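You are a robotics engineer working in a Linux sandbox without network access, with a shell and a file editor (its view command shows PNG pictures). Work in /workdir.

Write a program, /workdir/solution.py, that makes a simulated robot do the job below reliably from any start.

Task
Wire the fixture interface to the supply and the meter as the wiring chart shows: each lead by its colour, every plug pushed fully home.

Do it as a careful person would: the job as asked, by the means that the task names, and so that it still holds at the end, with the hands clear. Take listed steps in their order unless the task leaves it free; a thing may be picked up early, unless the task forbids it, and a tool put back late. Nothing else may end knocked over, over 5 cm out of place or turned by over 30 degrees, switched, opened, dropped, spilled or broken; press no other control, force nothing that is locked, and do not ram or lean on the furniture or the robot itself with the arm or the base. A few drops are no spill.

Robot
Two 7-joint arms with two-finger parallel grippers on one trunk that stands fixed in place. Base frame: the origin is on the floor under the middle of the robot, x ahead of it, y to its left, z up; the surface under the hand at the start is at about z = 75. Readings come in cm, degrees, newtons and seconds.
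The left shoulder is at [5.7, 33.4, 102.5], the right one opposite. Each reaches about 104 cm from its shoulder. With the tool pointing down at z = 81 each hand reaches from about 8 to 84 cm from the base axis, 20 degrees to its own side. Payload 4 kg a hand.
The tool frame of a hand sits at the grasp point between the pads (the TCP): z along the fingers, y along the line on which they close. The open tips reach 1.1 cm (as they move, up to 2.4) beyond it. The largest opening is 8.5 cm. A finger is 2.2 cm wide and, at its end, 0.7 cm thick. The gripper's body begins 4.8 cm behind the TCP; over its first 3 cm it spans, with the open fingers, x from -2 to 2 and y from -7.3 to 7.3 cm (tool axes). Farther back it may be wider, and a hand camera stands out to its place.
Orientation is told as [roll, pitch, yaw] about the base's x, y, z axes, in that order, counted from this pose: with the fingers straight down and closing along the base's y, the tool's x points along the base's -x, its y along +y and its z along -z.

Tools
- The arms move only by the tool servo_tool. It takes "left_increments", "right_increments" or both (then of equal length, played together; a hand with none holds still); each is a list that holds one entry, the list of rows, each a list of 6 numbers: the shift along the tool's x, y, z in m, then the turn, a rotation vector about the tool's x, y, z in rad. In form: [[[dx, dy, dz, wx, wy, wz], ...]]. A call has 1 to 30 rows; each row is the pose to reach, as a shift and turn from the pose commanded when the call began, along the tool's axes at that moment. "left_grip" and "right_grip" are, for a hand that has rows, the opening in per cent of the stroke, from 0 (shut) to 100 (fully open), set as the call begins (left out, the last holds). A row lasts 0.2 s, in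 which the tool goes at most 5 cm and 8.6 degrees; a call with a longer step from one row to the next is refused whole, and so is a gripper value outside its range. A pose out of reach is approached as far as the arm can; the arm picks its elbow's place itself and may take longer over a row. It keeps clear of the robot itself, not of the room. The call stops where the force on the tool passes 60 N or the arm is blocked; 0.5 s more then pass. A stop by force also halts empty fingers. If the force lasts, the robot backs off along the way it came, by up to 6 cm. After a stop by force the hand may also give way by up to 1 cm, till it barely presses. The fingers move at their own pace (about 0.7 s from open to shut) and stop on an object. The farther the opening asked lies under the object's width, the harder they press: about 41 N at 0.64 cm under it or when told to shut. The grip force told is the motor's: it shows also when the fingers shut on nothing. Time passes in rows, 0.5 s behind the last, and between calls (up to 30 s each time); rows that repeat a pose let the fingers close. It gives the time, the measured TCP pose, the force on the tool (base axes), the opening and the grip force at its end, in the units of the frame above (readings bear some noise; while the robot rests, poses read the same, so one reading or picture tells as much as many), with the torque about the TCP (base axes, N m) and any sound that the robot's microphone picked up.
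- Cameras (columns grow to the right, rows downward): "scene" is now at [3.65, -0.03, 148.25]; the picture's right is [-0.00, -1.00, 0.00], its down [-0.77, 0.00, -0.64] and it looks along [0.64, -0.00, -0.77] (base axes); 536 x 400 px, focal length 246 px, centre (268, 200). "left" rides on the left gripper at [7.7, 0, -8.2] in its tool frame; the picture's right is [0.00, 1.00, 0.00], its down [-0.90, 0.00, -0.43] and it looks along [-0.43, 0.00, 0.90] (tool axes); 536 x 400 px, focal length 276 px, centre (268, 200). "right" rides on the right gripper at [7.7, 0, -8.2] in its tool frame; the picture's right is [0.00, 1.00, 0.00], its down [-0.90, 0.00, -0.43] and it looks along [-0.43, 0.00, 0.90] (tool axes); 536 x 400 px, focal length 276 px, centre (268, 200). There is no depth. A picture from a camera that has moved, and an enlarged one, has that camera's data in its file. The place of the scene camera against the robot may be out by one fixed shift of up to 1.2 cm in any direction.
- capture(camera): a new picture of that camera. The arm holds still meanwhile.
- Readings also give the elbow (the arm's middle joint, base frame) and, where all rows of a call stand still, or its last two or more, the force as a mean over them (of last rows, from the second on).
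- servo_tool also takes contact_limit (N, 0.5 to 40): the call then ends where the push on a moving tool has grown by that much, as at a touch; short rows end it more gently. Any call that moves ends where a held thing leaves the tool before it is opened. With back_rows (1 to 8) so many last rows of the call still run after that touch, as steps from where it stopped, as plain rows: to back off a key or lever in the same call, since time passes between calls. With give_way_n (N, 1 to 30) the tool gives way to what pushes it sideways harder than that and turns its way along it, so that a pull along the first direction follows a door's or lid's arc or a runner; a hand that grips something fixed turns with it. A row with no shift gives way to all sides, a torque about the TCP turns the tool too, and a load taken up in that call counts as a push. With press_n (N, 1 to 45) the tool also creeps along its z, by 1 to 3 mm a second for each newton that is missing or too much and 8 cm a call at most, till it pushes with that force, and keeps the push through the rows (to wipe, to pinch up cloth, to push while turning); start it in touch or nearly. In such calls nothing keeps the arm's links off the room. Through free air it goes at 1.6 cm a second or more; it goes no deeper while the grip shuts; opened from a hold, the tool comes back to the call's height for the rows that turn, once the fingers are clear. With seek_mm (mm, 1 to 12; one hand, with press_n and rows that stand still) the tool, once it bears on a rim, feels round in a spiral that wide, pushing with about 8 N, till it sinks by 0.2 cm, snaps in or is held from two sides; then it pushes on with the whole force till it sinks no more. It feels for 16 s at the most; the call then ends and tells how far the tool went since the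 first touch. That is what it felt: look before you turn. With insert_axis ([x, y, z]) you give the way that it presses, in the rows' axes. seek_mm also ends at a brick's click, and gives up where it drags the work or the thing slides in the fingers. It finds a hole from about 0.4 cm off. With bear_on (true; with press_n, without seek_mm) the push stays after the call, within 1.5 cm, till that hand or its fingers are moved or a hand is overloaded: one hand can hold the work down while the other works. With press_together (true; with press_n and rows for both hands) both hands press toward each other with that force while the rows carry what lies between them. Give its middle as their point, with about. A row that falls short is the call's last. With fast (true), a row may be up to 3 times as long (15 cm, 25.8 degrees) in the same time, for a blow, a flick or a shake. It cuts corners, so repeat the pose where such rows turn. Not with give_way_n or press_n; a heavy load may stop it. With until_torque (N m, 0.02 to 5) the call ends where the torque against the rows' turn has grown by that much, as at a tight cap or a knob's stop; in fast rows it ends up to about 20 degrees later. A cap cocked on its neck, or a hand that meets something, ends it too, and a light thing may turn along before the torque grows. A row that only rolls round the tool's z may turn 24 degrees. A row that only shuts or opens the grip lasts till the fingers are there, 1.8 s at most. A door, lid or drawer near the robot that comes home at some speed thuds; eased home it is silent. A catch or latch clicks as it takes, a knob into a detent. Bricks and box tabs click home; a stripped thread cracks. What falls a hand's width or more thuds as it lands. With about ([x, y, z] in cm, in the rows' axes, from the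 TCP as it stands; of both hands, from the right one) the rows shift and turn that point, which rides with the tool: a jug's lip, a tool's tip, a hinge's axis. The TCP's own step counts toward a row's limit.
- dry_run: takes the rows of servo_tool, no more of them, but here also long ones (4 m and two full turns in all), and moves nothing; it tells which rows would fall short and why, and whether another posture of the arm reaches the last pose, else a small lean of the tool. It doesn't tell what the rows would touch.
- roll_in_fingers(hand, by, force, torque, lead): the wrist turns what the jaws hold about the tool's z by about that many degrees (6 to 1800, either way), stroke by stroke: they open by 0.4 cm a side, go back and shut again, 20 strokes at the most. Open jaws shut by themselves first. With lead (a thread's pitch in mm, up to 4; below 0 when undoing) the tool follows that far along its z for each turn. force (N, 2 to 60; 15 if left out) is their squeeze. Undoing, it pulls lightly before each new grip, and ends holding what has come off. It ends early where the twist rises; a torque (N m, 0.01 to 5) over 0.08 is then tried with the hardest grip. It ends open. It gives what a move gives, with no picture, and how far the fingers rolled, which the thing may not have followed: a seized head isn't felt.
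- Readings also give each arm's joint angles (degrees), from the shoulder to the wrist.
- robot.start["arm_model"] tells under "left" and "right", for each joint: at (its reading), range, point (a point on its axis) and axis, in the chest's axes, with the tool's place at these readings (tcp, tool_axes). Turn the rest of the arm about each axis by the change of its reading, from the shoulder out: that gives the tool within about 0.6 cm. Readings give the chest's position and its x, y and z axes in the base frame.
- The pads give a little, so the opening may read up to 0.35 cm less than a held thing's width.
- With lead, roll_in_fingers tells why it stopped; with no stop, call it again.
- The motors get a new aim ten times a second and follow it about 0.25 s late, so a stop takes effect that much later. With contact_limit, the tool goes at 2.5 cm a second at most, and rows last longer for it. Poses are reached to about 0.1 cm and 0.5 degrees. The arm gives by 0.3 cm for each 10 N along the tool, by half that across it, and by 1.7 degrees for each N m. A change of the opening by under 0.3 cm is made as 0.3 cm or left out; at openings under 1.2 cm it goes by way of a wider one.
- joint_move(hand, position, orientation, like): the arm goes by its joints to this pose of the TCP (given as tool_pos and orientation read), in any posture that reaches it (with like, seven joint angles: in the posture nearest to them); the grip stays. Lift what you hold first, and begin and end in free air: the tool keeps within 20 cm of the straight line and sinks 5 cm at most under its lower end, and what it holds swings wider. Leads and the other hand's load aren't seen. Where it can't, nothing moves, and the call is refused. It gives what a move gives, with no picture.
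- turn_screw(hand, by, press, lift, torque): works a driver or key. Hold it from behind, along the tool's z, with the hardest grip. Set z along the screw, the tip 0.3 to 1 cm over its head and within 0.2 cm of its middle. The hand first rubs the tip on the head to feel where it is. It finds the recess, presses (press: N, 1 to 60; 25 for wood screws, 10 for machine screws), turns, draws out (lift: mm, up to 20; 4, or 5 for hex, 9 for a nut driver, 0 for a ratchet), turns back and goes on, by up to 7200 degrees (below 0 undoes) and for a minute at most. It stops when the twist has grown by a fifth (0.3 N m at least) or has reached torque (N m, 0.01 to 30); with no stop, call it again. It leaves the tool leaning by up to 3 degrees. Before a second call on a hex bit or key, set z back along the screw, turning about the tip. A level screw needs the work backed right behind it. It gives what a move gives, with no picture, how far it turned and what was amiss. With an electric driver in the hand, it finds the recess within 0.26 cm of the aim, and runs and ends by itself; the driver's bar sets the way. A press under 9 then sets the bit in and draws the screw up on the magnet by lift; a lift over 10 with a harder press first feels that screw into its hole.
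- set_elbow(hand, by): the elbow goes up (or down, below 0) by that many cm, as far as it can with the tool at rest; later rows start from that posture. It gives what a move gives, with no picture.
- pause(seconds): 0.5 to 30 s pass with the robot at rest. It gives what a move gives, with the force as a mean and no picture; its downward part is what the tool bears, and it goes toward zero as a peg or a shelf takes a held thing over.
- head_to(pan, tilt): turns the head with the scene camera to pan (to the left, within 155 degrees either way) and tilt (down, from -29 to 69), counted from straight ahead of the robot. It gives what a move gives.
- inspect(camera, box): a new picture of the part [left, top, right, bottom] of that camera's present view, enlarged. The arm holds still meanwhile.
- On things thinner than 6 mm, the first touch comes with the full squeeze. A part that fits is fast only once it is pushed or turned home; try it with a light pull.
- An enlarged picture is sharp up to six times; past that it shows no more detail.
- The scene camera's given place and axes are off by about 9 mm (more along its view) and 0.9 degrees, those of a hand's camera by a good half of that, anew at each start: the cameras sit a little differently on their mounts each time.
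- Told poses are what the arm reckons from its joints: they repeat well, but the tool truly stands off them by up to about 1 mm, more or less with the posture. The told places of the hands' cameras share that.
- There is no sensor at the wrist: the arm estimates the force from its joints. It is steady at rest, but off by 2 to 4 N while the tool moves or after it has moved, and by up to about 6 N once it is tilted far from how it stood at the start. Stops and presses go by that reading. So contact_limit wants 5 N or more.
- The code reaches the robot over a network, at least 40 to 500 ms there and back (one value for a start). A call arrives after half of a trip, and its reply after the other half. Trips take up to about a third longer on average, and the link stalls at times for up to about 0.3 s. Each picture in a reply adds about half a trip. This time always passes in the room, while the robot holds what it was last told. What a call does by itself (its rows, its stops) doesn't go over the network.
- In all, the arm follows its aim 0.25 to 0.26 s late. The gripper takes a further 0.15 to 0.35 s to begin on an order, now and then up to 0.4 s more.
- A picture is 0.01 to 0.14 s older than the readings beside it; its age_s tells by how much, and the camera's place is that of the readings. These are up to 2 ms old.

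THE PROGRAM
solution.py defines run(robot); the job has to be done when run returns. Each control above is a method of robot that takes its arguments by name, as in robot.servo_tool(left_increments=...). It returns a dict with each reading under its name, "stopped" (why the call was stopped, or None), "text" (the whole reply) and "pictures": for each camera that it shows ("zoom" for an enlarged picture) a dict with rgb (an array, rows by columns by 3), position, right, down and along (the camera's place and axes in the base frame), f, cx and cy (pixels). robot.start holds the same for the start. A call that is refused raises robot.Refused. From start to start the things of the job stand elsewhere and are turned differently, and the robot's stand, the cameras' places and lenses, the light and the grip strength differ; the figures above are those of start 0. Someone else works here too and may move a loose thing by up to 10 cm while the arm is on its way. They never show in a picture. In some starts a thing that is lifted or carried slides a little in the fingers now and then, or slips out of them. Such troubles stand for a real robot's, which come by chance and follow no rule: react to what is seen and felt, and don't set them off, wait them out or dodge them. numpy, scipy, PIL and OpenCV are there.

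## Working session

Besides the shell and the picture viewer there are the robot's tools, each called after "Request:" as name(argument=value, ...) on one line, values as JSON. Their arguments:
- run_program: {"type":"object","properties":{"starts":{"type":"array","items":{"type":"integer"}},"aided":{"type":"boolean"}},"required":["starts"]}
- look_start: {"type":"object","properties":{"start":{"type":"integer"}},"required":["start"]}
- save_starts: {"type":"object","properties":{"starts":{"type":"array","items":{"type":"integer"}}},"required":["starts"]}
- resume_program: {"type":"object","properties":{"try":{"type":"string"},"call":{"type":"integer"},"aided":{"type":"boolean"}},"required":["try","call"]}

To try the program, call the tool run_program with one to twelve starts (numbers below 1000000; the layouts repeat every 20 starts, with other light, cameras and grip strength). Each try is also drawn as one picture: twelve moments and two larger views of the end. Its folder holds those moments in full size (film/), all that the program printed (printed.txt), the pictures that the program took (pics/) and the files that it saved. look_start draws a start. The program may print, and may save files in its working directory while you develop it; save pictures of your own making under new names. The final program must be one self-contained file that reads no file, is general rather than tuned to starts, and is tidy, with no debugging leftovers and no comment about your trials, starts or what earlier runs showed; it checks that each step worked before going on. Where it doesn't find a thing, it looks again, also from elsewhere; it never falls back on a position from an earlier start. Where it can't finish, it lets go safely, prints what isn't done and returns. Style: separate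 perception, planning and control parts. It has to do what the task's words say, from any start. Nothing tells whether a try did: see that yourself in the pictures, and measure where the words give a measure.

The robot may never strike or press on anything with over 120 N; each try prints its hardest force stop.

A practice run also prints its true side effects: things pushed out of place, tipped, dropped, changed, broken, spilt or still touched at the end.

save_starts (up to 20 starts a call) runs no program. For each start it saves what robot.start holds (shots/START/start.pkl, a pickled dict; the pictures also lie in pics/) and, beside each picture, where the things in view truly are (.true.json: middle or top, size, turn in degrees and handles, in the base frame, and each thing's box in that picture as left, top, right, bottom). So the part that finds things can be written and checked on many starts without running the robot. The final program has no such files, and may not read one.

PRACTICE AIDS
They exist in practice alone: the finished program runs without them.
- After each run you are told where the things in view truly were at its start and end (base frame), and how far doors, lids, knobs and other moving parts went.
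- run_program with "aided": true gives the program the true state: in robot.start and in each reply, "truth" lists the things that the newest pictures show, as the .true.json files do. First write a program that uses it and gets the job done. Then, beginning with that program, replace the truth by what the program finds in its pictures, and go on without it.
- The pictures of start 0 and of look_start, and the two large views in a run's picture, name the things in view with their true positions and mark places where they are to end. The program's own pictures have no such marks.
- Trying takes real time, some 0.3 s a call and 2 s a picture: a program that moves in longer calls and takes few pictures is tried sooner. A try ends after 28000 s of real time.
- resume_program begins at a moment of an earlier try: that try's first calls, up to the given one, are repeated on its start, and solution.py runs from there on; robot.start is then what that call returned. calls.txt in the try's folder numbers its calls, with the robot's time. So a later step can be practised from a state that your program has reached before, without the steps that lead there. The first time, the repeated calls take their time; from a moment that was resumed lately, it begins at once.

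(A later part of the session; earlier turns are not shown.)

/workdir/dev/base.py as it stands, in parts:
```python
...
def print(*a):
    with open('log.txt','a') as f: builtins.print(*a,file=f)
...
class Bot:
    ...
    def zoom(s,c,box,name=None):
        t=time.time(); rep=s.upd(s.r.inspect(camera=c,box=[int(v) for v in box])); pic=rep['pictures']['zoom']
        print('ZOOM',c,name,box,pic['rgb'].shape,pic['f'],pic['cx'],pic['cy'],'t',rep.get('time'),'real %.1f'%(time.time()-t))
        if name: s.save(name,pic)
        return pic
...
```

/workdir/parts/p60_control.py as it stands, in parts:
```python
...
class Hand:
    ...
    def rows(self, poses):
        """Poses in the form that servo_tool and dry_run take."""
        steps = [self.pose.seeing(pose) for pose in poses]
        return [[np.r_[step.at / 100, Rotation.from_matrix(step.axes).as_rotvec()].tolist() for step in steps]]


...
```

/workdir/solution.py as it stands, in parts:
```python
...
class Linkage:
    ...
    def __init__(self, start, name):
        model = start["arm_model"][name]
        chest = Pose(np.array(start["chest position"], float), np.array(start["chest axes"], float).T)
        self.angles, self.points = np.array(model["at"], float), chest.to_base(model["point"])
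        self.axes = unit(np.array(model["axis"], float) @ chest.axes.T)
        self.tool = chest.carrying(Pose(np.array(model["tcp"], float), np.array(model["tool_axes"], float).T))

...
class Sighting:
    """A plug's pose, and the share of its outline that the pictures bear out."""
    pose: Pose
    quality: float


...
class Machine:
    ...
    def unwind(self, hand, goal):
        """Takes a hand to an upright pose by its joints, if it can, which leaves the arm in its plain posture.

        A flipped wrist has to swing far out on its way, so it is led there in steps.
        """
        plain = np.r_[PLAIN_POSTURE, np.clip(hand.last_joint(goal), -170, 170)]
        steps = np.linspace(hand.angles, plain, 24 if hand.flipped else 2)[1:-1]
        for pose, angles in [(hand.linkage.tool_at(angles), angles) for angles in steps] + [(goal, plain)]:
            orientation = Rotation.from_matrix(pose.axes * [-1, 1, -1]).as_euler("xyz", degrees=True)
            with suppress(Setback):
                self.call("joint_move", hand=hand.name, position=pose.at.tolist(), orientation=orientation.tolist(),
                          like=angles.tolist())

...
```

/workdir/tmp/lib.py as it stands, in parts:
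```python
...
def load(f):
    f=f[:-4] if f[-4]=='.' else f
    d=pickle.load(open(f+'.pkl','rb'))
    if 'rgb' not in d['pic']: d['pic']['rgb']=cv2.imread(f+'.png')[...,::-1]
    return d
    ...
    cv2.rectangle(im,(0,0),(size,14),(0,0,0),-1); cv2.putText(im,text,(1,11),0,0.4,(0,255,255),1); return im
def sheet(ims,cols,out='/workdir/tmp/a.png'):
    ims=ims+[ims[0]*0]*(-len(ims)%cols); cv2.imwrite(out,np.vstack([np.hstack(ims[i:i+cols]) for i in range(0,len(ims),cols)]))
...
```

Request:
run_program(starts=[4020,5321,7742,9163,12384,20545,31266,48127,65008,77714,90337,123459])

```text
start 4020: the program ran to its end; ended at 841 s after 465 calls; force stops 0; side effects: none; picture: runs/054_start4020/film.png
truly, at the start (base frame, cm): yellow patch lead middle [71.4, 40.5, 75.3]; yellow patch plug middle [67.6, 32.4, 75.6], turned 169.0 degrees; yellow patch plug middle [71.8, 31.6, 75.6], turned 169.0 degrees; red patch lead middle [50.2, 37.8, 75.3]; red patch plug middle [47.6, 29.2, 75.6], turned 177.0 degrees; red patch plug middle [51.8, 29.0, 75.6], turned 177.0 degrees; orange patch lead middle [77.1, 39.1, 75.3]; orange patch plug middle [75.6, 30.3, 75.6], turned -176.0 degrees; orange patch plug middle [79.8, 30.6, 75.6], turned -176.0 degrees; black patch lead middle [57.0, 37.7, 75.3]; black patch plug middle [58.2, 28.9, 75.6], turned -159.0 degrees; black patch plug middle [62.1, 30.4, 75.6], turned -159.0 degrees; blue patch lead middle [70.7, -29.2, 75.3]; blue patch plug middle [67.5, -20.8, 75.6], turned 7.0 degrees; blue patch plug middle [71.6, -20.3, 75.6], turned 7.0 degrees; green patch lead middle [49.1, -32.2, 75.4]
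truly, at the end (base frame, cm): yellow patch lead middle [66.9, 12.3, 87.2]; yellow patch plug middle [71.5, 18.1, 80.9], turned -1.0 degrees; yellow patch plug middle [59.5, 12.5, 80.9], turned 89.0 degrees; red patch lead middle [65.3, 16.8, 88.4]; red patch plug middle [59.5, 19.3, 80.9], turned 90.0 degrees; red patch plug middle [71.5, 14.7, 80.9], turned -1.0 degrees; orange patch lead middle [67.3, 5.0, 85.7]; orange patch plug middle [71.5, 11.3, 80.9], turned 0.0 degrees; orange patch plug middle [59.5, 5.7, 80.9], turned 89.0 degrees; black patch lead middle [65.5, 11.7, 88.1]; black patch plug middle [59.5, 15.9, 80.9], turned 90.0 degrees; black patch plug middle [71.5, 7.9, 80.9], turned -2.0 degrees; blue patch lead middle [64.7, 1.0, 86.4]; blue patch plug middle [70.3, -1.6, 80.9], turned -174.0 degrees; blue patch plug middle [59.5, -4.5, 80.9], turned 91.0 degrees; green patch lead middle [66.8, 1.5, 87.3]
All leads are in and home.

start 5321: the program ran to its end; ended at 973 s after 465 calls; force stops 0; side effects: none; picture: runs/054_start5321/film.png
truly, at the start (base frame, cm): yellow patch lead middle [62.7, 39.6, 75.3]; yellow patch plug middle [57.3, 32.4, 75.6], turned 156.0 degrees; yellow patch plug middle [61.1, 30.8, 75.6], turned 160.0 degrees; red patch lead middle [41.6, 40.3, 75.3]; red patch plug middle [39.0, 31.8, 75.6], turned 177.0 degrees; red patch plug middle [43.2, 31.5, 75.6], turned 177.0 degrees; orange patch lead middle [68.7, 39.1, 75.4]; orange patch plug middle [67.6, 30.2, 75.6], turned -175.0 degrees; orange patch plug middle [71.7, 30.7, 75.6], turned -172.0 degrees; black patch lead middle [49.9, 36.8, 75.3]; black patch plug middle [48.4, 28.0, 75.6], turned -177.0 degrees; black patch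 plug middle [52.6, 28.2, 75.6], turned -177.0 degrees; blue patch lead middle [58.3, -31.5, 75.3]; blue patch plug middle [58.1, -22.6, 75.6], turned -12.0 degrees; blue patch plug middle [62.2, -23.5, 75.6], turned -12.0 degrees; green patch lead middle [40.8, -32.9, 75.3]
truly, at the end (base frame, cm): yellow patch lead middle [54.4, 14.7, 88.8]; yellow patch plug middle [49.5, 12.5, 80.9], turned 90.0 degrees; yellow patch plug middle [59.6, 18.6, 80.9], turned 2.0 degrees; red patch lead middle [54.2, 16.8, 88.7]; red patch plug middle [49.5, 19.3, 80.9], turned 90.0 degrees; red patch plug middle [59.7, 15.2, 80.9], turned 2.0 degrees; orange patch lead middle [54.4, 8.2, 88.8]; orange patch plug middle [49.5, 5.7, 80.9], turned 91.0 degrees; orange patch plug middle [59.9, 11.8, 80.9], turned 2.0 degrees; black patch lead middle [54.7, 11.9, 88.4]; black patch plug middle [49.5, 15.9, 80.9], turned 90.0 degrees; black patch plug middle [60.1, 8.4, 80.9], turned 2.0 degrees; blue patch lead middle [54.9, -2.3, 88.6]; blue patch plug middle [49.5, -4.5, 80.9], turned 90.0 degrees; blue patch plug middle [60.8, -1.2, 80.9], turned -174.0 degrees; green patch lead middle [55.2, -0.5, 88.6]
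All leads are in and home.

start 7742: the program ran to its end; ended at 839 s after 455 calls; force stops 0; side effects: none; picture: runs/054_start7742/film.png
truly, at the start (base frame, cm): yellow patch lead middle [66.5, 32.0, 75.3]; yellow patch plug middle [66.1, 23.1, 75.6], turned -168.0 degrees; yellow patch plug middle [70.2, 23.9, 75.6], turned -168.0 degrees; red patch lead middle [51.4, 29.9, 75.3]; red patch plug middle [49.0, 21.3, 75.6], turned 178.0 degrees; red patch plug middle [53.2, 21.1, 75.6], turned 178.0 degrees; orange patch lead middle [81.5, 26.5, 75.3]; orange patch plug middle [82.6, 17.6, 75.6], turned -159.0 degrees; orange patch plug middle [86.5, 19.1, 75.6], turned -160.0 degrees; black patch lead middle [57.9, 25.1, 75.3]; black patch plug middle [56.8, 16.3, 75.6], turned -174.0 degrees; black patch plug middle [60.9, 16.7, 75.6], turned -174.0 degrees; blue patch lead middle [69.0, -37.6, 75.3]; blue patch plug middle [68.1, -28.7, 75.6], turned -8.0 degrees; blue patch plug middle [72.3, -29.2, 75.6], turned -8.0 degrees; green patch lead middle [50.3, -27.9, 75.3]
truly, at the end (base frame, cm): yellow patch lead middle [66.8, 3.0, 87.1]; yellow patch plug middle [70.4, 9.5, 80.9], turned 7.0 degrees; yellow patch plug middle [59.5, 2.5, 80.9], turned 89.0 degrees; red patch lead middle [65.0, 4.5, 87.7]; red patch plug middle [70.8, 6.1, 80.9], turned 6.0 degrees; red patch plug middle [59.5, 9.3, 80.9], turned 89.0 degrees; orange patch lead middle [67.3, -3.9, 86.6]; orange patch plug middle [71.2, 2.7, 80.9], turned 6.0 degrees; orange patch plug middle [59.5, -4.3, 80.9], turned 89.0 degrees; black patch lead middle [66.1, 3.0, 87.8]; black patch plug middle [59.5, 5.9, 80.9], turned 90.0 degrees; black patch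 plug middle [71.7, -0.7, 80.9], turned 6.0 degrees; blue patch lead middle [64.3, -11.5, 88.6]; blue patch plug middle [59.5, -14.5, 80.9], turned 91.0 degrees; blue patch plug middle [69.9, -9.9, 80.9], turned 176.0 degrees; green patch lead middle [66.3, -7.4, 87.4]
All leads are in and home.

start 9163: the program ran to its end; ended at 991 s after 453 calls; force stops 0; side effects: none; picture: runs/054_start9163/film.png
truly, at the start (base frame, cm): yellow patch lead middle [63.3, 26.2, 75.3]; yellow patch plug middle [60.7, 17.7, 75.6], turned 177.0 degrees; yellow patch plug middle [64.8, 17.4, 75.6], turned 177.0 degrees; red patch lead middle [45.8, 21.0, 75.3]; red patch plug middle [43.2, 12.5, 75.6], turned 177.0 degrees; red patch plug middle [47.4, 12.2, 75.6], turned 177.0 degrees; orange patch lead middle [68.8, 30.1, 75.3]; orange patch plug middle [69.4, 21.1, 75.6], turned -162.0 degrees; orange patch plug middle [73.4, 22.4, 75.6], turned -162.0 degrees; black patch lead middle [53.1, 30.0, 75.3]; black patch plug middle [52.8, 21.1, 75.6], turned -169.0 degrees; black patch plug middle [56.9, 21.9, 75.6], turned -169.0 degrees; blue patch lead middle [66.6, -40.9, 75.3]; blue patch plug middle [61.4, -33.6, 75.6], turned 22.0 degrees; blue patch plug middle [65.3, -32.0, 75.6], turned 22.0 degrees; green patch lead middle [40.8, -38.8, 75.3]
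truly, at the end (base frame, cm): yellow patch lead middle [61.6, 3.7, 87.5]; yellow patch plug middle [65.3, 10.1, 80.9], turned 0.0 degrees; yellow patch plug middle [54.5, 2.5, 80.9], turned 90.0 degrees; red patch lead middle [59.7, 4.9, 87.9]; red patch plug middle [65.3, 6.7, 80.9], turned 0.0 degrees; red patch plug middle [54.5, 9.3, 80.9], turned 89.0 degrees; orange patch lead middle [59.7, -1.1, 88.6]; orange patch plug middle [54.5, -4.3, 80.9], turned 91.0 degrees; orange patch plug middle [65.3, 3.3, 80.9], turned -1.0 degrees; black patch lead middle [60.3, 3.3, 88.2]; black patch plug middle [54.5, 5.9, 80.9], turned 89.0 degrees; black patch plug middle [65.2, -0.1, 80.9], turned -1.0 degrees; blue patch lead middle [60.0, -8.4, 85.7]; blue patch plug middle [66.6, -10.1, 80.9], turned -179.0 degrees; blue patch plug middle [54.5, -14.5, 80.9], turned 91.0 degrees; green patch lead middle [60.2, -10.1, 88.6]
All leads are in and home.

start 12384: the program ran to its end; ended at 862 s after 460 calls; force stops 0; side effects: none; picture: runs/054_start12384/film.png
truly, at the start (base frame, cm): yellow patch lead middle [60.5, 34.6, 75.3]; yellow patch plug middle [58.5, 25.9, 75.6], turned -179.0 degrees; yellow patch plug middle [62.7, 25.9, 75.6], turned -179.0 degrees; red patch lead middle [43.9, 30.9, 75.3]; red patch plug middle [40.0, 22.9, 75.6], turned 168.0 degrees; red patch plug middle [44.1, 22.0, 75.6], turned 168.0 degrees; orange patch lead middle [68.2, 33.0, 75.3]; orange patch plug middle [65.8, 24.4, 75.6], turned 178.0 degrees; orange patch plug middle [70.0, 24.2, 75.6], turned 178.0 degrees; black patch lead middle [50.2, 35.5, 75.3]; black patch plug middle [50.1, 26.6, 75.6], turned -167.0 degrees; black patch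 plug middle [54.2, 27.5, 75.6], turned -168.0 degrees; blue patch lead middle [61.4, -34.8, 75.3]; blue patch plug middle [56.7, -27.1, 75.6], turned 18.0 degrees; blue patch plug middle [60.7, -25.9, 75.6], turned 18.0 degrees; green patch lead middle [41.6, -34.8, 75.3]
truly, at the end (base frame, cm): yellow patch lead middle [55.3, 9.9, 88.6]; yellow patch plug middle [49.5, 7.5, 80.9], turned 90.0 degrees; yellow patch plug middle [61.5, 13.1, 80.9], turned -1.0 degrees; red patch lead middle [55.4, 11.9, 88.4]; red patch plug middle [49.5, 14.3, 80.9], turned 90.0 degrees; red patch plug middle [61.5, 9.7, 80.9], turned -1.0 degrees; orange patch lead middle [55.3, 3.1, 88.6]; orange patch plug middle [49.5, 0.7, 80.9], turned 90.0 degrees; orange patch plug middle [61.5, 6.3, 80.9], turned -1.0 degrees; black patch lead middle [55.5, 6.8, 88.2]; black patch plug middle [49.5, 10.9, 80.9], turned 89.0 degrees; black patch plug middle [61.5, 2.9, 80.9], turned -1.0 degrees; blue patch lead middle [54.2, -4.1, 86.0]; blue patch plug middle [59.1, -7.4, 80.9], turned -179.0 degrees; blue patch plug middle [49.5, -9.5, 80.9], turned 90.0 degrees; green patch lead middle [53.9, -6.3, 88.7]
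All leads are in and home.

start 20545: the program ran to its end; ended at 1035 s after 477 calls; force stops 0; side effects: none; picture: runs/054_start20545/film.png
truly, at the start (base frame, cm): yellow patch lead middle [55.5, 31.8, 75.3]; yellow patch plug middle [51.5, 23.8, 75.6], turned 167.0 degrees; yellow patch plug middle [55.6, 22.9, 75.6], turned 167.0 degrees; red patch lead middle [39.7, 31.8, 75.3]; red patch plug middle [36.0, 23.7, 75.6], turned 169.0 degrees; red patch plug middle [40.1, 22.9, 75.6], turned 169.0 degrees; orange patch lead middle [61.7, 27.3, 75.3]; orange patch plug middle [64.1, 18.7, 75.6], turned -150.0 degrees; orange patch plug middle [67.7, 20.7, 75.6], turned -150.0 degrees; black patch lead middle [45.5, 31.3, 75.3]; black patch plug middle [43.7, 22.5, 75.6], turned -178.0 degrees; black patch plug middle [47.9, 22.7, 75.6], turned -178.0 degrees; blue patch lead middle [52.3, -39.6, 75.3]; blue patch plug middle [51.2, -30.7, 75.6], turned -7.0 degrees; blue patch plug middle [55.4, -31.2, 75.6], turned -7.0 degrees; green patch lead middle [32.4, -41.9, 75.3]
truly, at the end (base frame, cm): yellow patch lead middle [52.0, 2.4, 86.9]; yellow patch plug middle [55.9, 8.6, 80.9], turned 6.0 degrees; yellow patch plug middle [44.5, 2.5, 80.9], turned 89.0 degrees; red patch lead middle [50.3, 7.0, 88.5]; red patch plug middle [44.5, 9.3, 80.9], turned 89.0 degrees; red patch plug middle [56.3, 5.3, 80.9], turned 5.0 degrees; orange patch lead middle [52.3, -4.4, 86.7]; orange patch plug middle [56.7, 1.9, 80.9], turned 5.0 degrees; orange patch plug middle [44.5, -4.3, 80.9], turned 89.0 degrees; black patch lead middle [50.9, 2.0, 88.1]; black patch plug middle [44.5, 5.9, 80.9], turned 89.0 degrees; black patch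 plug middle [57.1, -1.5, 80.9], turned 5.0 degrees; blue patch lead middle [50.2, -12.1, 88.5]; blue patch plug middle [44.5, -14.5, 80.9], turned 90.0 degrees; blue patch plug middle [55.9, -10.5, 80.9], turned 175.0 degrees; green patch lead middle [48.5, -13.1, 86.0]
All leads are in and home.

start 31266: the program ran to its end; ended at 939 s after 522 calls; force stops 0; side effects: none; picture: runs/054_start31266/film.png
truly, at the start (base frame, cm): yellow patch lead middle [66.4, 41.0, 75.3]; yellow patch plug middle [67.3, 32.1, 75.6], turned -160.0 degrees; yellow patch plug middle [71.3, 33.6, 75.6], turned -160.0 degrees; red patch lead middle [54.5, 40.0, 75.3]; red patch plug middle [51.0, 31.8, 75.6], turned 171.0 degrees; red patch plug middle [55.1, 31.1, 75.6], turned 171.0 degrees; orange patch lead middle [79.7, 37.3, 75.3]; orange patch plug middle [76.3, 29.1, 75.6], turned 172.0 degrees; orange patch plug middle [80.5, 28.4, 75.6], turned 172.0 degrees; black patch lead middle [60.1, 37.1, 75.3]; black patch plug middle [58.8, 28.2, 75.6], turned -176.0 degrees; black patch plug middle [63.0, 28.6, 75.6], turned -176.0 degrees; blue patch lead middle [68.8, -30.5, 75.3]; blue patch plug middle [68.1, -21.5, 75.6], turned -9.0 degrees; blue patch plug middle [72.2, -22.2, 75.6], turned -9.0 degrees; green patch lead middle [51.0, -33.2, 75.3]
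truly, at the end (base frame, cm): yellow patch lead middle [64.2, 16.0, 88.7]; yellow patch plug middle [59.5, 12.5, 80.9], turned 90.0 degrees; yellow patch plug middle [69.7, 20.2, 80.9], turned 0.0 degrees; red patch lead middle [64.4, 14.9, 87.9]; red patch plug middle [69.7, 16.8, 80.9], turned -1.0 degrees; red patch plug middle [59.5, 19.3, 80.9], turned 90.0 degrees; orange patch lead middle [67.2, 6.3, 85.2]; orange patch plug middle [69.7, 13.4, 80.9], turned -1.0 degrees; orange patch plug middle [59.5, 5.7, 80.9], turned 89.0 degrees; black patch lead middle [64.9, 13.2, 88.3]; black patch plug middle [59.5, 15.9, 80.9], turned 90.0 degrees; black patch plug middle [69.7, 10.0, 80.9], turned -1.0 degrees; blue patch lead middle [64.1, -1.4, 88.7]; blue patch plug middle [59.5, -4.5, 80.9], turned 90.0 degrees; blue patch plug middle [69.7, 0.3, 80.9], turned -174.0 degrees; green patch lead middle [64.3, 0.1, 88.9]
All leads are in and home.

start 48127: the program ran to its end; ended at 1000 s after 471 calls; force stops 0; side effects: none; picture: runs/054_start48127/film.png
truly, at the start (base frame, cm): yellow patch lead middle [68.8, 26.7, 75.3]; yellow patch plug middle [66.2, 18.2, 75.6], turned 176.0 degrees; yellow patch plug middle [70.4, 17.9, 75.6], turned 176.0 degrees; red patch lead middle [56.0, 24.6, 75.3]; red patch plug middle [50.7, 17.5, 75.6], turned 156.0 degrees; red patch plug middle [54.5, 15.8, 75.6], turned 159.0 degrees; orange patch lead middle [80.0, 25.2, 75.3]; orange patch plug middle [76.8, 16.9, 75.6], turned 173.0 degrees; orange patch plug middle [81.0, 16.4, 75.6], turned 173.0 degrees; black patch lead middle [61.0, 20.0, 75.3]; black patch plug middle [59.1, 11.3, 75.6], turned -179.0 degrees; black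 patch plug middle [63.3, 11.4, 75.6], turned -179.0 degrees; blue patch lead middle [71.8, -46.1, 75.3]; blue patch plug middle [67.8, -38.0, 75.6], turned 12.0 degrees; blue patch plug middle [71.9, -37.1, 75.6], turned 12.0 degrees; green patch lead middle [49.3, -33.5, 75.3]
truly, at the end (base frame, cm): yellow patch lead middle [66.6, -1.7, 87.2]; yellow patch plug middle [70.1, 4.9, 80.9], turned -2.0 degrees; yellow patch plug middle [59.5, -2.5, 80.9], turned 90.0 degrees; red patch lead middle [64.3, 2.4, 88.7]; red patch plug middle [59.5, 4.3, 80.9], turned 90.0 degrees; red patch plug middle [70.0, 1.5, 80.9], turned -3.0 degrees; orange patch lead middle [66.7, -8.4, 87.2]; orange patch plug middle [69.9, -1.9, 80.9], turned -2.0 degrees; orange patch plug middle [59.5, -9.3, 80.9], turned 90.0 degrees; black patch lead middle [63.6, -6.1, 85.5]; black patch plug middle [69.8, -5.3, 80.9], turned -3.0 degrees; black patch plug middle [59.5, 0.9, 80.9], turned 88.0 degrees; blue patch lead middle [64.0, -14.2, 88.1]; blue patch plug middle [69.8, -14.0, 80.9], turned 177.0 degrees; blue patch plug middle [59.5, -19.5, 80.9], turned 91.0 degrees; green patch lead middle [66.1, -12.1, 87.8]
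All leads are in and home.

start 65008: the program ran to its end; ended at 850 s after 461 calls; force stops 0; side effects: none; picture: runs/054_start65008/film.png
truly, at the start (base frame, cm): yellow patch lead middle [71.3, 31.2, 75.3]; yellow patch plug middle [67.6, 23.1, 75.6], turned 169.0 degrees; yellow patch plug middle [71.7, 22.3, 75.6], turned 169.0 degrees; red patch lead middle [50.1, 22.9, 75.3]; red patch plug middle [47.1, 14.5, 75.6], turned 174.0 degrees; red patch plug middle [51.2, 14.0, 75.6], turned 174.0 degrees; orange patch lead middle [77.4, 32.8, 75.3]; orange patch plug middle [75.1, 24.2, 75.6], turned 179.0 degrees; orange patch plug middle [79.3, 24.1, 75.6], turned 179.0 degrees; black patch lead middle [62.9, 34.8, 75.3]; black patch plug middle [57.4, 27.8, 75.6], turned 155.0 degrees; black patch plug middle [61.2, 26.0, 75.6], turned 155.0 degrees; blue patch lead middle [67.7, -33.3, 75.3]; blue patch plug middle [66.1, -24.5, 75.6], turned -3.0 degrees; blue patch plug middle [70.3, -24.7, 75.6], turned -3.0 degrees; green patch lead middle [52.7, -36.8, 75.3]
truly, at the end (base frame, cm): yellow patch lead middle [66.5, 8.1, 87.5]; yellow patch plug middle [70.5, 14.3, 80.9], turned -5.0 degrees; yellow patch plug middle [59.5, 7.5, 80.9], turned 89.0 degrees; red patch lead middle [64.4, 8.5, 85.9]; red patch plug middle [70.2, 10.9, 80.9], turned -5.0 degrees; red patch plug middle [59.5, 14.3, 80.9], turned 89.0 degrees; orange patch lead middle [64.5, 3.4, 88.7]; orange patch plug middle [59.5, 0.7, 80.9], turned 91.0 degrees; orange patch plug middle [70.0, 7.5, 80.9], turned -4.0 degrees; black patch lead middle [63.4, 3.7, 85.4]; black patch plug middle [69.8, 4.1, 80.9], turned -5.0 degrees; black patch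 plug middle [59.5, 10.9, 80.9], turned 89.0 degrees; blue patch lead middle [65.1, -6.8, 88.5]; blue patch plug middle [59.5, -9.5, 80.9], turned 90.0 degrees; blue patch plug middle [71.1, -5.2, 80.9], turned 176.0 degrees; green patch lead middle [65.2, -4.5, 88.6]
All leads are in and home.

start 77714: the program ran to its end; ended at 858 s after 474 calls; force stops 0; side effects: none; picture: runs/054_start77714/film.png
truly, at the start (base frame, cm): yellow patch lead middle [62.1, 36.1, 75.3]; yellow patch plug middle [58.1, 28.1, 75.6], turned 167.0 degrees; yellow patch plug middle [62.1, 27.2, 75.6], turned 167.0 degrees; red patch lead middle [36.5, 32.3, 75.3]; red patch plug middle [38.5, 23.6, 75.6], turned -153.0 degrees; red patch plug middle [42.3, 25.5, 75.6], turned -153.0 degrees; orange patch lead middle [69.5, 35.7, 75.3]; orange patch plug middle [66.0, 27.5, 75.6], turned 171.0 degrees; orange patch plug middle [70.1, 26.8, 75.6], turned 171.0 degrees; black patch lead middle [53.1, 35.4, 75.3]; black patch plug middle [49.1, 27.4, 75.6], turned 167.0 degrees; black patch plug middle [53.2, 26.5, 75.6], turned 167.0 degrees; blue patch lead middle [59.7, -37.1, 75.3]; blue patch plug middle [56.0, -28.9, 75.6], turned 10.0 degrees; blue patch plug middle [60.1, -28.2, 75.6], turned 10.0 degrees; green patch lead middle [39.2, -25.8, 75.3]
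truly, at the end (base frame, cm): yellow patch lead middle [57.2, 7.2, 86.9]; yellow patch plug middle [61.8, 13.3, 80.9], turned -2.0 degrees; yellow patch plug middle [49.5, 7.5, 80.9], turned 90.0 degrees; red patch lead middle [55.5, 12.0, 88.4]; red patch plug middle [49.5, 14.3, 80.9], turned 90.0 degrees; red patch plug middle [61.7, 9.9, 80.9], turned -1.0 degrees; orange patch lead middle [57.1, 0.4, 86.9]; orange patch plug middle [61.7, 6.5, 80.9], turned -2.0 degrees; orange patch plug middle [49.5, 0.7, 80.9], turned 89.0 degrees; black patch lead middle [55.6, 6.8, 88.1]; black patch plug middle [49.5, 10.9, 80.9], turned 90.0 degrees; black patch plug middle [61.6, 3.1, 80.9], turned -2.0 degrees; blue patch lead middle [53.7, -6.9, 88.8]; blue patch plug middle [49.5, -9.5, 80.9], turned 90.0 degrees; blue patch plug middle [59.0, -6.2, 80.9], turned -178.0 degrees; green patch lead middle [56.1, -3.4, 87.7]
All leads are in and home.

start 90337: the program ran to its end; ended at 960 s after 496 calls; force stops 0; side effects: none; picture: runs/054_start90337/film.png
truly, at the start (base frame, cm): yellow patch lead middle [57.8, 26.5, 75.3]; yellow patch plug middle [56.7, 17.6, 75.6], turned -174.0 degrees; yellow patch plug middle [60.8, 18.1, 75.6], turned -174.0 degrees; red patch lead middle [39.6, 20.5, 75.3]; red patch plug middle [37.4, 11.9, 75.6], turned 180.0 degrees; red patch plug middle [41.6, 11.8, 75.6], turned 179.0 degrees; orange patch lead middle [65.1, 24.7, 75.3]; orange patch plug middle [65.7, 15.7, 75.6], turned -163.0 degrees; orange patch plug middle [69.7, 17.0, 75.6], turned -163.0 degrees; black patch lead middle [47.0, 24.9, 75.3]; black patch plug middle [45.3, 16.2, 75.6], turned -178.0 degrees; black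 patch plug middle [49.5, 16.3, 75.6], turned -178.0 degrees; blue patch lead middle [56.9, -44.3, 75.3]; blue patch plug middle [56.9, -35.3, 75.6], turned -14.0 degrees; blue patch plug middle [60.9, -36.4, 75.6], turned -14.0 degrees; green patch lead middle [40.6, -41.4, 75.3]
truly, at the end (base frame, cm): yellow patch lead middle [54.9, 1.0, 88.6]; yellow patch plug middle [49.5, -2.5, 80.9], turned 91.0 degrees; yellow patch plug middle [60.9, 5.0, 80.9], turned -2.0 degrees; red patch lead middle [54.9, 3.0, 88.6]; red patch plug middle [49.5, 4.3, 80.9], turned 90.0 degrees; red patch plug middle [60.8, 1.6, 80.9], turned -2.0 degrees; orange patch lead middle [57.0, -8.5, 87.0]; orange patch plug middle [60.7, -1.8, 80.9], turned -2.0 degrees; orange patch plug middle [49.5, -9.3, 80.9], turned 89.0 degrees; black patch lead middle [55.0, -2.3, 88.5]; black patch plug middle [49.5, 0.9, 80.9], turned 90.0 degrees; black patch plug middle [60.6, -5.2, 80.9], turned -2.0 degrees; blue patch lead middle [54.2, -16.1, 88.6]; blue patch plug middle [49.5, -19.5, 80.9], turned 90.0 degrees; blue patch plug middle [59.6, -14.1, 80.9], turned 179.0 degrees; green patch lead middle [54.3, -14.0, 88.8]
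All leads are in and home.

start 123459: the program ran to its end; ended at 1018 s after 476 calls; force stops 0; side effects: none; picture: runs/054_start123459/film.png
truly, at the start (base frame, cm): yellow patch lead middle [64.8, 28.2, 75.4]; yellow patch plug middle [67.0, 19.7, 75.6], turned -150.0 degrees; yellow patch plug middle [70.8, 21.4, 75.6], turned -151.0 degrees; red patch lead middle [53.5, 27.6, 75.3]; red patch plug middle [48.7, 20.1, 75.6], turned 161.0 degrees; red patch plug middle [52.7, 18.7, 75.6], turned 161.0 degrees; orange patch lead middle [74.4, 31.0, 75.3]; orange patch plug middle [76.7, 22.4, 75.6], turned -151.0 degrees; orange patch plug middle [80.4, 24.4, 75.6], turned -151.0 degrees; black patch lead middle [59.0, 31.1, 75.3]; black patch plug middle [58.4, 21.7, 75.6], turned -174.0 degrees; black patch plug middle [61.8, 23.4, 75.7], turned -179.0 degrees; blue patch lead middle [71.4, -38.8, 75.3]; blue patch plug middle [68.2, -30.5, 75.6], turned 7.0 degrees; blue patch plug middle [72.4, -29.9, 75.6], turned 7.0 degrees; green patch lead middle [47.7, -39.7, 75.3]
truly, at the end (base frame, cm): yellow patch lead middle [65.2, 4.9, 88.6]; yellow patch plug middle [59.5, 2.5, 80.9], turned 90.0 degrees; yellow patch plug middle [71.5, 8.1, 80.9], turned 0.0 degrees; red patch lead middle [64.9, 3.1, 85.7]; red patch plug middle [71.5, 4.7, 80.9], turned -1.0 degrees; red patch plug middle [59.5, 9.3, 80.9], turned 90.0 degrees; orange patch lead middle [65.2, -1.9, 88.6]; orange patch plug middle [59.5, -4.3, 80.9], turned 90.0 degrees; orange patch plug middle [71.5, 1.3, 80.9], turned -1.0 degrees; black patch lead middle [64.2, -1.6, 85.4]; black patch plug middle [71.5, -2.1, 80.9], turned -1.0 degrees; black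 patch plug middle [59.5, 5.9, 80.9], turned 89.0 degrees; blue patch lead middle [64.3, -8.7, 85.8]; blue patch plug middle [69.7, -11.4, 80.9], turned 178.0 degrees; blue patch plug middle [59.5, -14.5, 80.9], turned 90.0 degrees; green patch lead middle [64.2, -10.5, 88.7]
All leads are in and home.
```

```bash
cd /workdir && python - <<'EOF'
import glob,json,cv2,numpy as np
tiles=[]
for run in sorted(glob.glob('runs/054_*'),key=lambda r:int(r.split('start')[1])):
    z=[f for f in sorted(glob.glob(run+'/pics/*zoom.json'))]
    sc=[f for f in z if json.load(open(f))['position'][2]>140][-3:]
    tail=len(z)-1-z.index(sc[-1]); ims=[cv2.imread(f[:-5]+'.png') for f in sc]
    a=ims[0]; h,w=a.shape[:2]; a=cv2.resize(a[int(h*.27):int(h*.68),int(w*.1):int(w*.9)],(600,230),interpolation=cv2.INTER_CUBIC)
    b=[cv2.resize(i[int(i.shape[0]*.2):int(i.shape[0]*.72),int(i.shape[1]*.17):int(i.shape[1]*.83)],(300,176),interpolation=cv2.INTER_AREA) for i in ims[1:]]
    t=np.vstack([np.hstack(b),a]); cv2.rectangle(t,(0,0),(110,16),(0,0,0),-1); cv2.putText(t,run.split('_')[1],(1,12),0,.45,(0,255,255),1); tiles.append(t)
    calls=[l.split() for l in open(run+'/calls.txt') if l[0].isdigit()]
    print(run,'hand looks after final check',tail,'pictures',sum(c[-1]=='inspect' for c in calls),'joint_moves',sum(c[-1]=='joint_move' for c in calls),repr(open(run+'/printed.txt').read()))
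for k in (0,1): cv2.imwrite(f'tmp/end{k}.png',np.vstack([np.hstack(tiles[6*k+i:6*k+i+3]) for i in (0,3)]))
EOF
cmp solution.py runs/054_start4020/solution.py && echo same
```

```text
runs/054_start4020 hand looks after final check 0 pictures 129 joint_moves 2 'All leads are in and home.\n'
runs/054_start5321 hand looks after final check 0 pictures 128 joint_moves 2 'All leads are in and home.\n'
runs/054_start7742 hand looks after final check 0 pictures 125 joint_moves 2 'All leads are in and home.\n'
runs/054_start9163 hand looks after final check 0 pictures 123 joint_moves 2 'All leads are in and home.\n'
runs/054_start12384 hand looks after final check 0 pictures 127 joint_moves 2 'All leads are in and home.\n'
runs/054_start20545 hand looks after final check 0 pictures 134 joint_moves 2 'All leads are in and home.\n'
runs/054_start31266 hand looks after final check 2 pictures 145 joint_moves 2 'All leads are in and home.\n'
runs/054_start48127 hand looks after final check 1 pictures 127 joint_moves 2 'All leads are in and home.\n'
runs/054_start65008 hand looks after final check 0 pictures 126 joint_moves 2 'All leads are in and home.\n'
runs/054_start77714 hand looks after final check 0 pictures 135 joint_moves 2 'All leads are in and home.\n'
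runs/054_start90337 hand looks after final check 0 pictures 140 joint_moves 2 'All leads are in and home.\n'
runs/054_start123459 hand looks after final check 1 pictures 131 joint_moves 2 'All leads are in and home.\n'
same
```

View /workdir/tmp/end0.png

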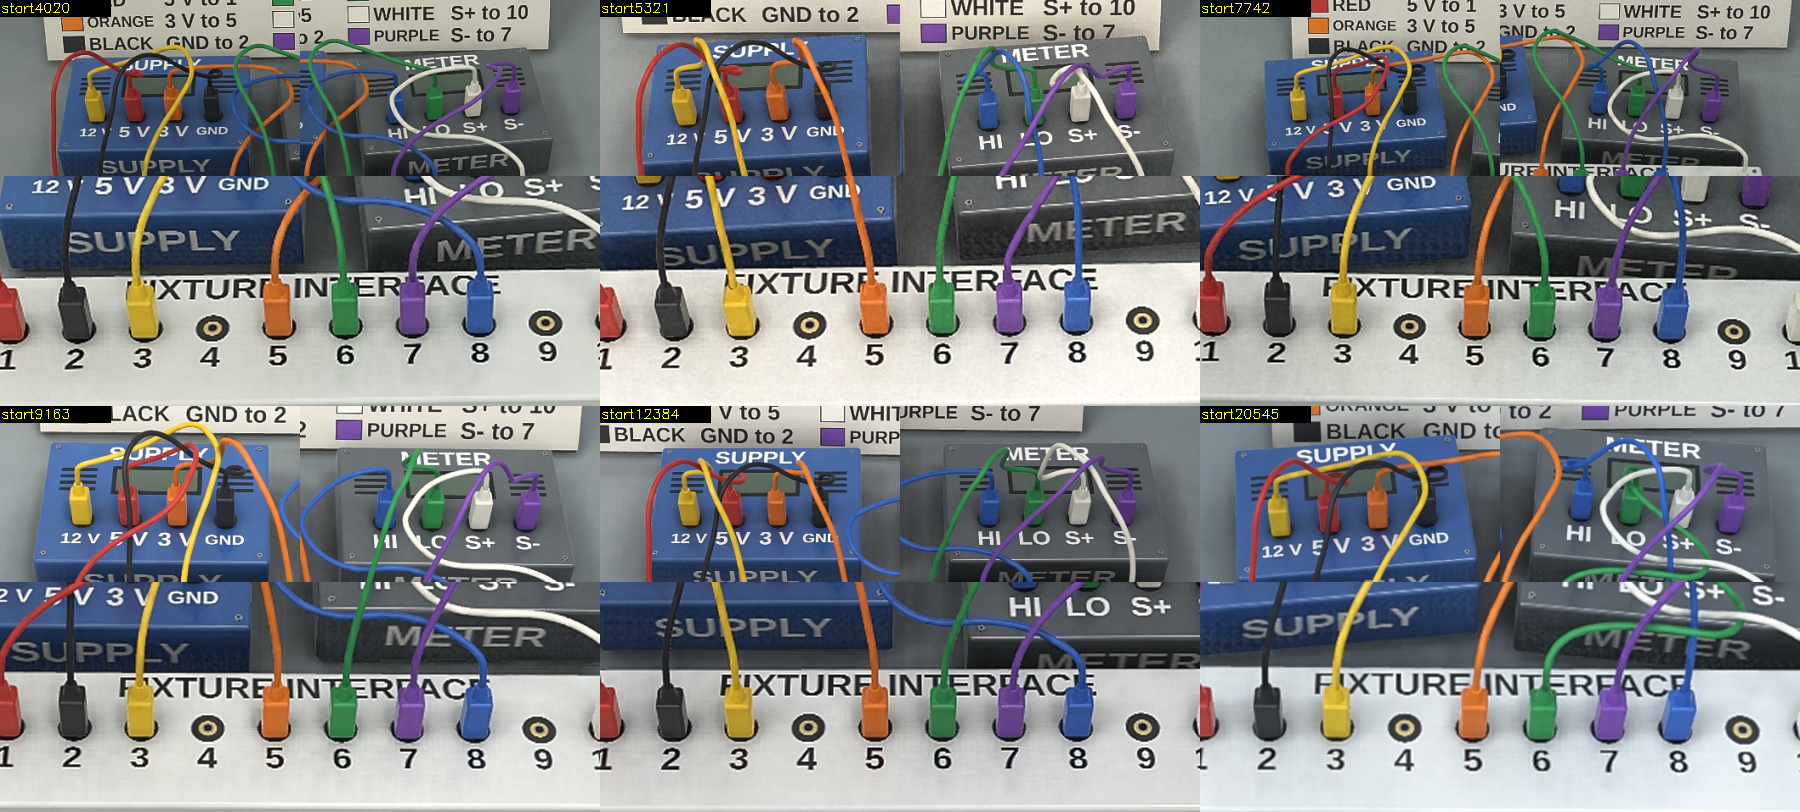

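View /workdir/tmp/end1.png

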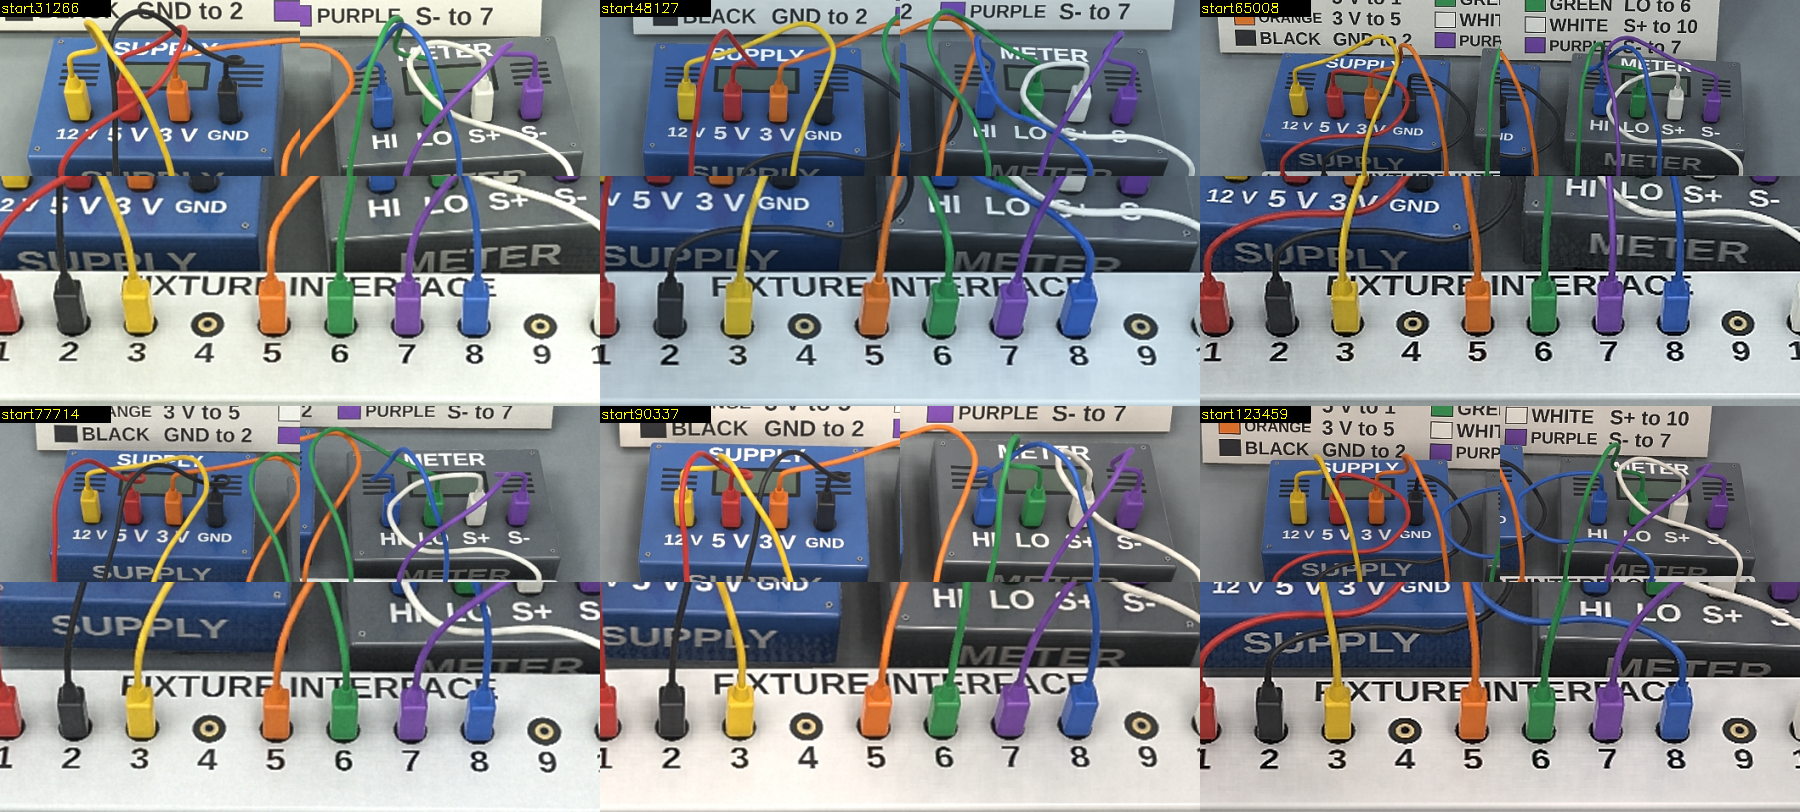

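```bash
cd /workdir && python - <<'EOF'
import glob,json,cv2,re,numpy as np
tiles=[]
for run in sorted(glob.glob('runs/054_*'),key=lambda r:int(r.split('start')[1])):
    z=sorted(glob.glob(run+'/pics/*zoom.json')); P=[json.load(open(f)) for f in z]
    sc=[f for f,p in zip(z,P) if p['position'][2]>140]
    a=cv2.imread(sc[-3][:-5]+'.png'); h,w=a.shape[:2]
    t=cv2.resize(a[int(h*.36):int(h*.62),int(w*.66):],(360,206),interpolation=cv2.INTER_CUBIC); cv2.rectangle(t,(0,0),(110,16),(0,0,0),-1); cv2.putText(t,run.split('_')[1],(1,12),0,.45,(0,255,255),1); tiles.append(t)
    s=''.join({'servo_tool':'s','inspect':'i','capture':'c','pause':'p','dry_run':'d'}.get(l.split()[-1],'') for l in open(run+'/calls.txt') if l[0].isdigit())
    print(run[9:],'catches',len(re.findall(r'(?:pi){3,}',s)),'insertions',s.count('cc'),'presses with a look/rocking',sum(not re.match(r's{6,9}ii',m) for m in s.split('cc')[1:]))
cv2.imwrite('tmp/a.png',np.vstack([np.hstack(tiles[i:i+4]) for i in (0,4,8)]))
EOF
```

```text
start4020 catches 8 insertions 8 presses with a look/rocking 0
start5321 catches 8 insertions 8 presses with a look/rocking 1
start7742 catches 8 insertions 8 presses with a look/rocking 0
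start9163 catches 8 insertions 8 presses with a look/rocking 0
start12384 catches 8 insertions 8 presses with a look/rocking 0
start20545 catches 9 insertions 8 presses with a look/rocking 0
start31266 catches 10 insertions 8 presses with a look/rocking 1
start48127 catches 8 insertions 8 presses with a look/rocking 0
start65008 catches 8 insertions 8 presses with a look/rocking 0
start77714 catches 8 insertions 8 presses with a look/rocking 0
start90337 catches 9 insertions 8 presses with a look/rocking 0
start123459 catches 9 insertions 8 presses with a look/rocking 0
```

View /workdir/tmp/a.png

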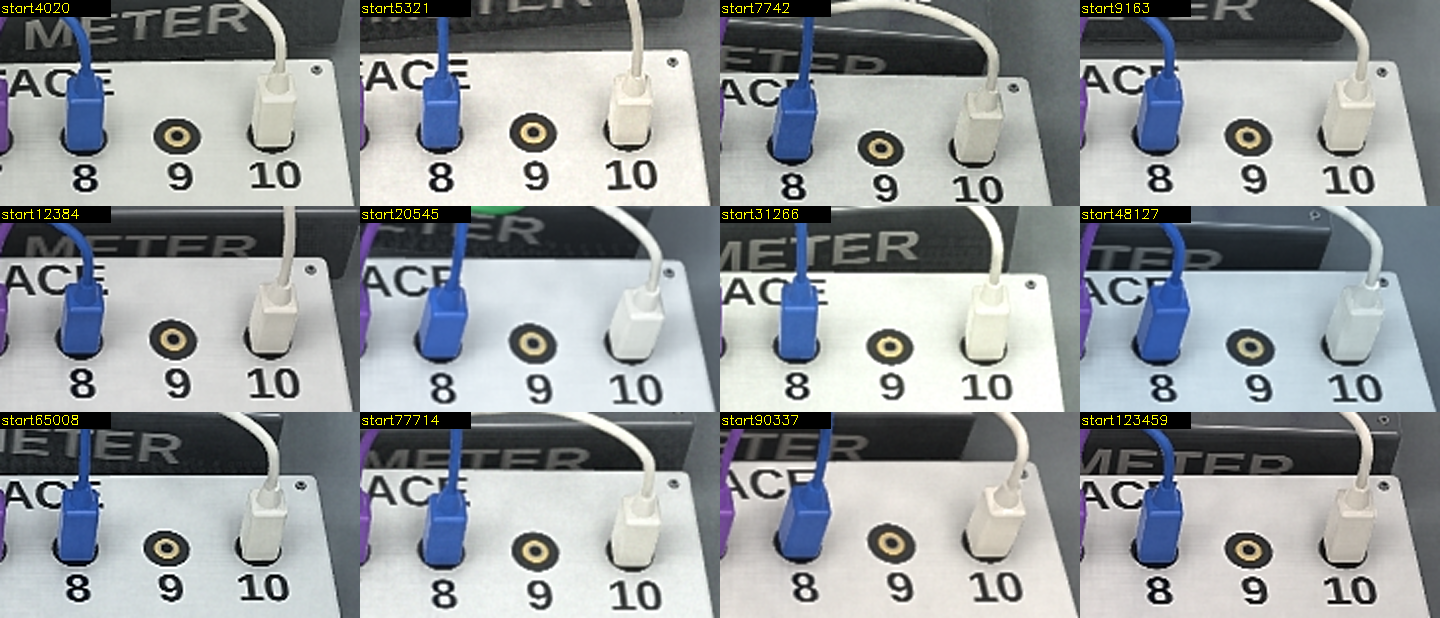

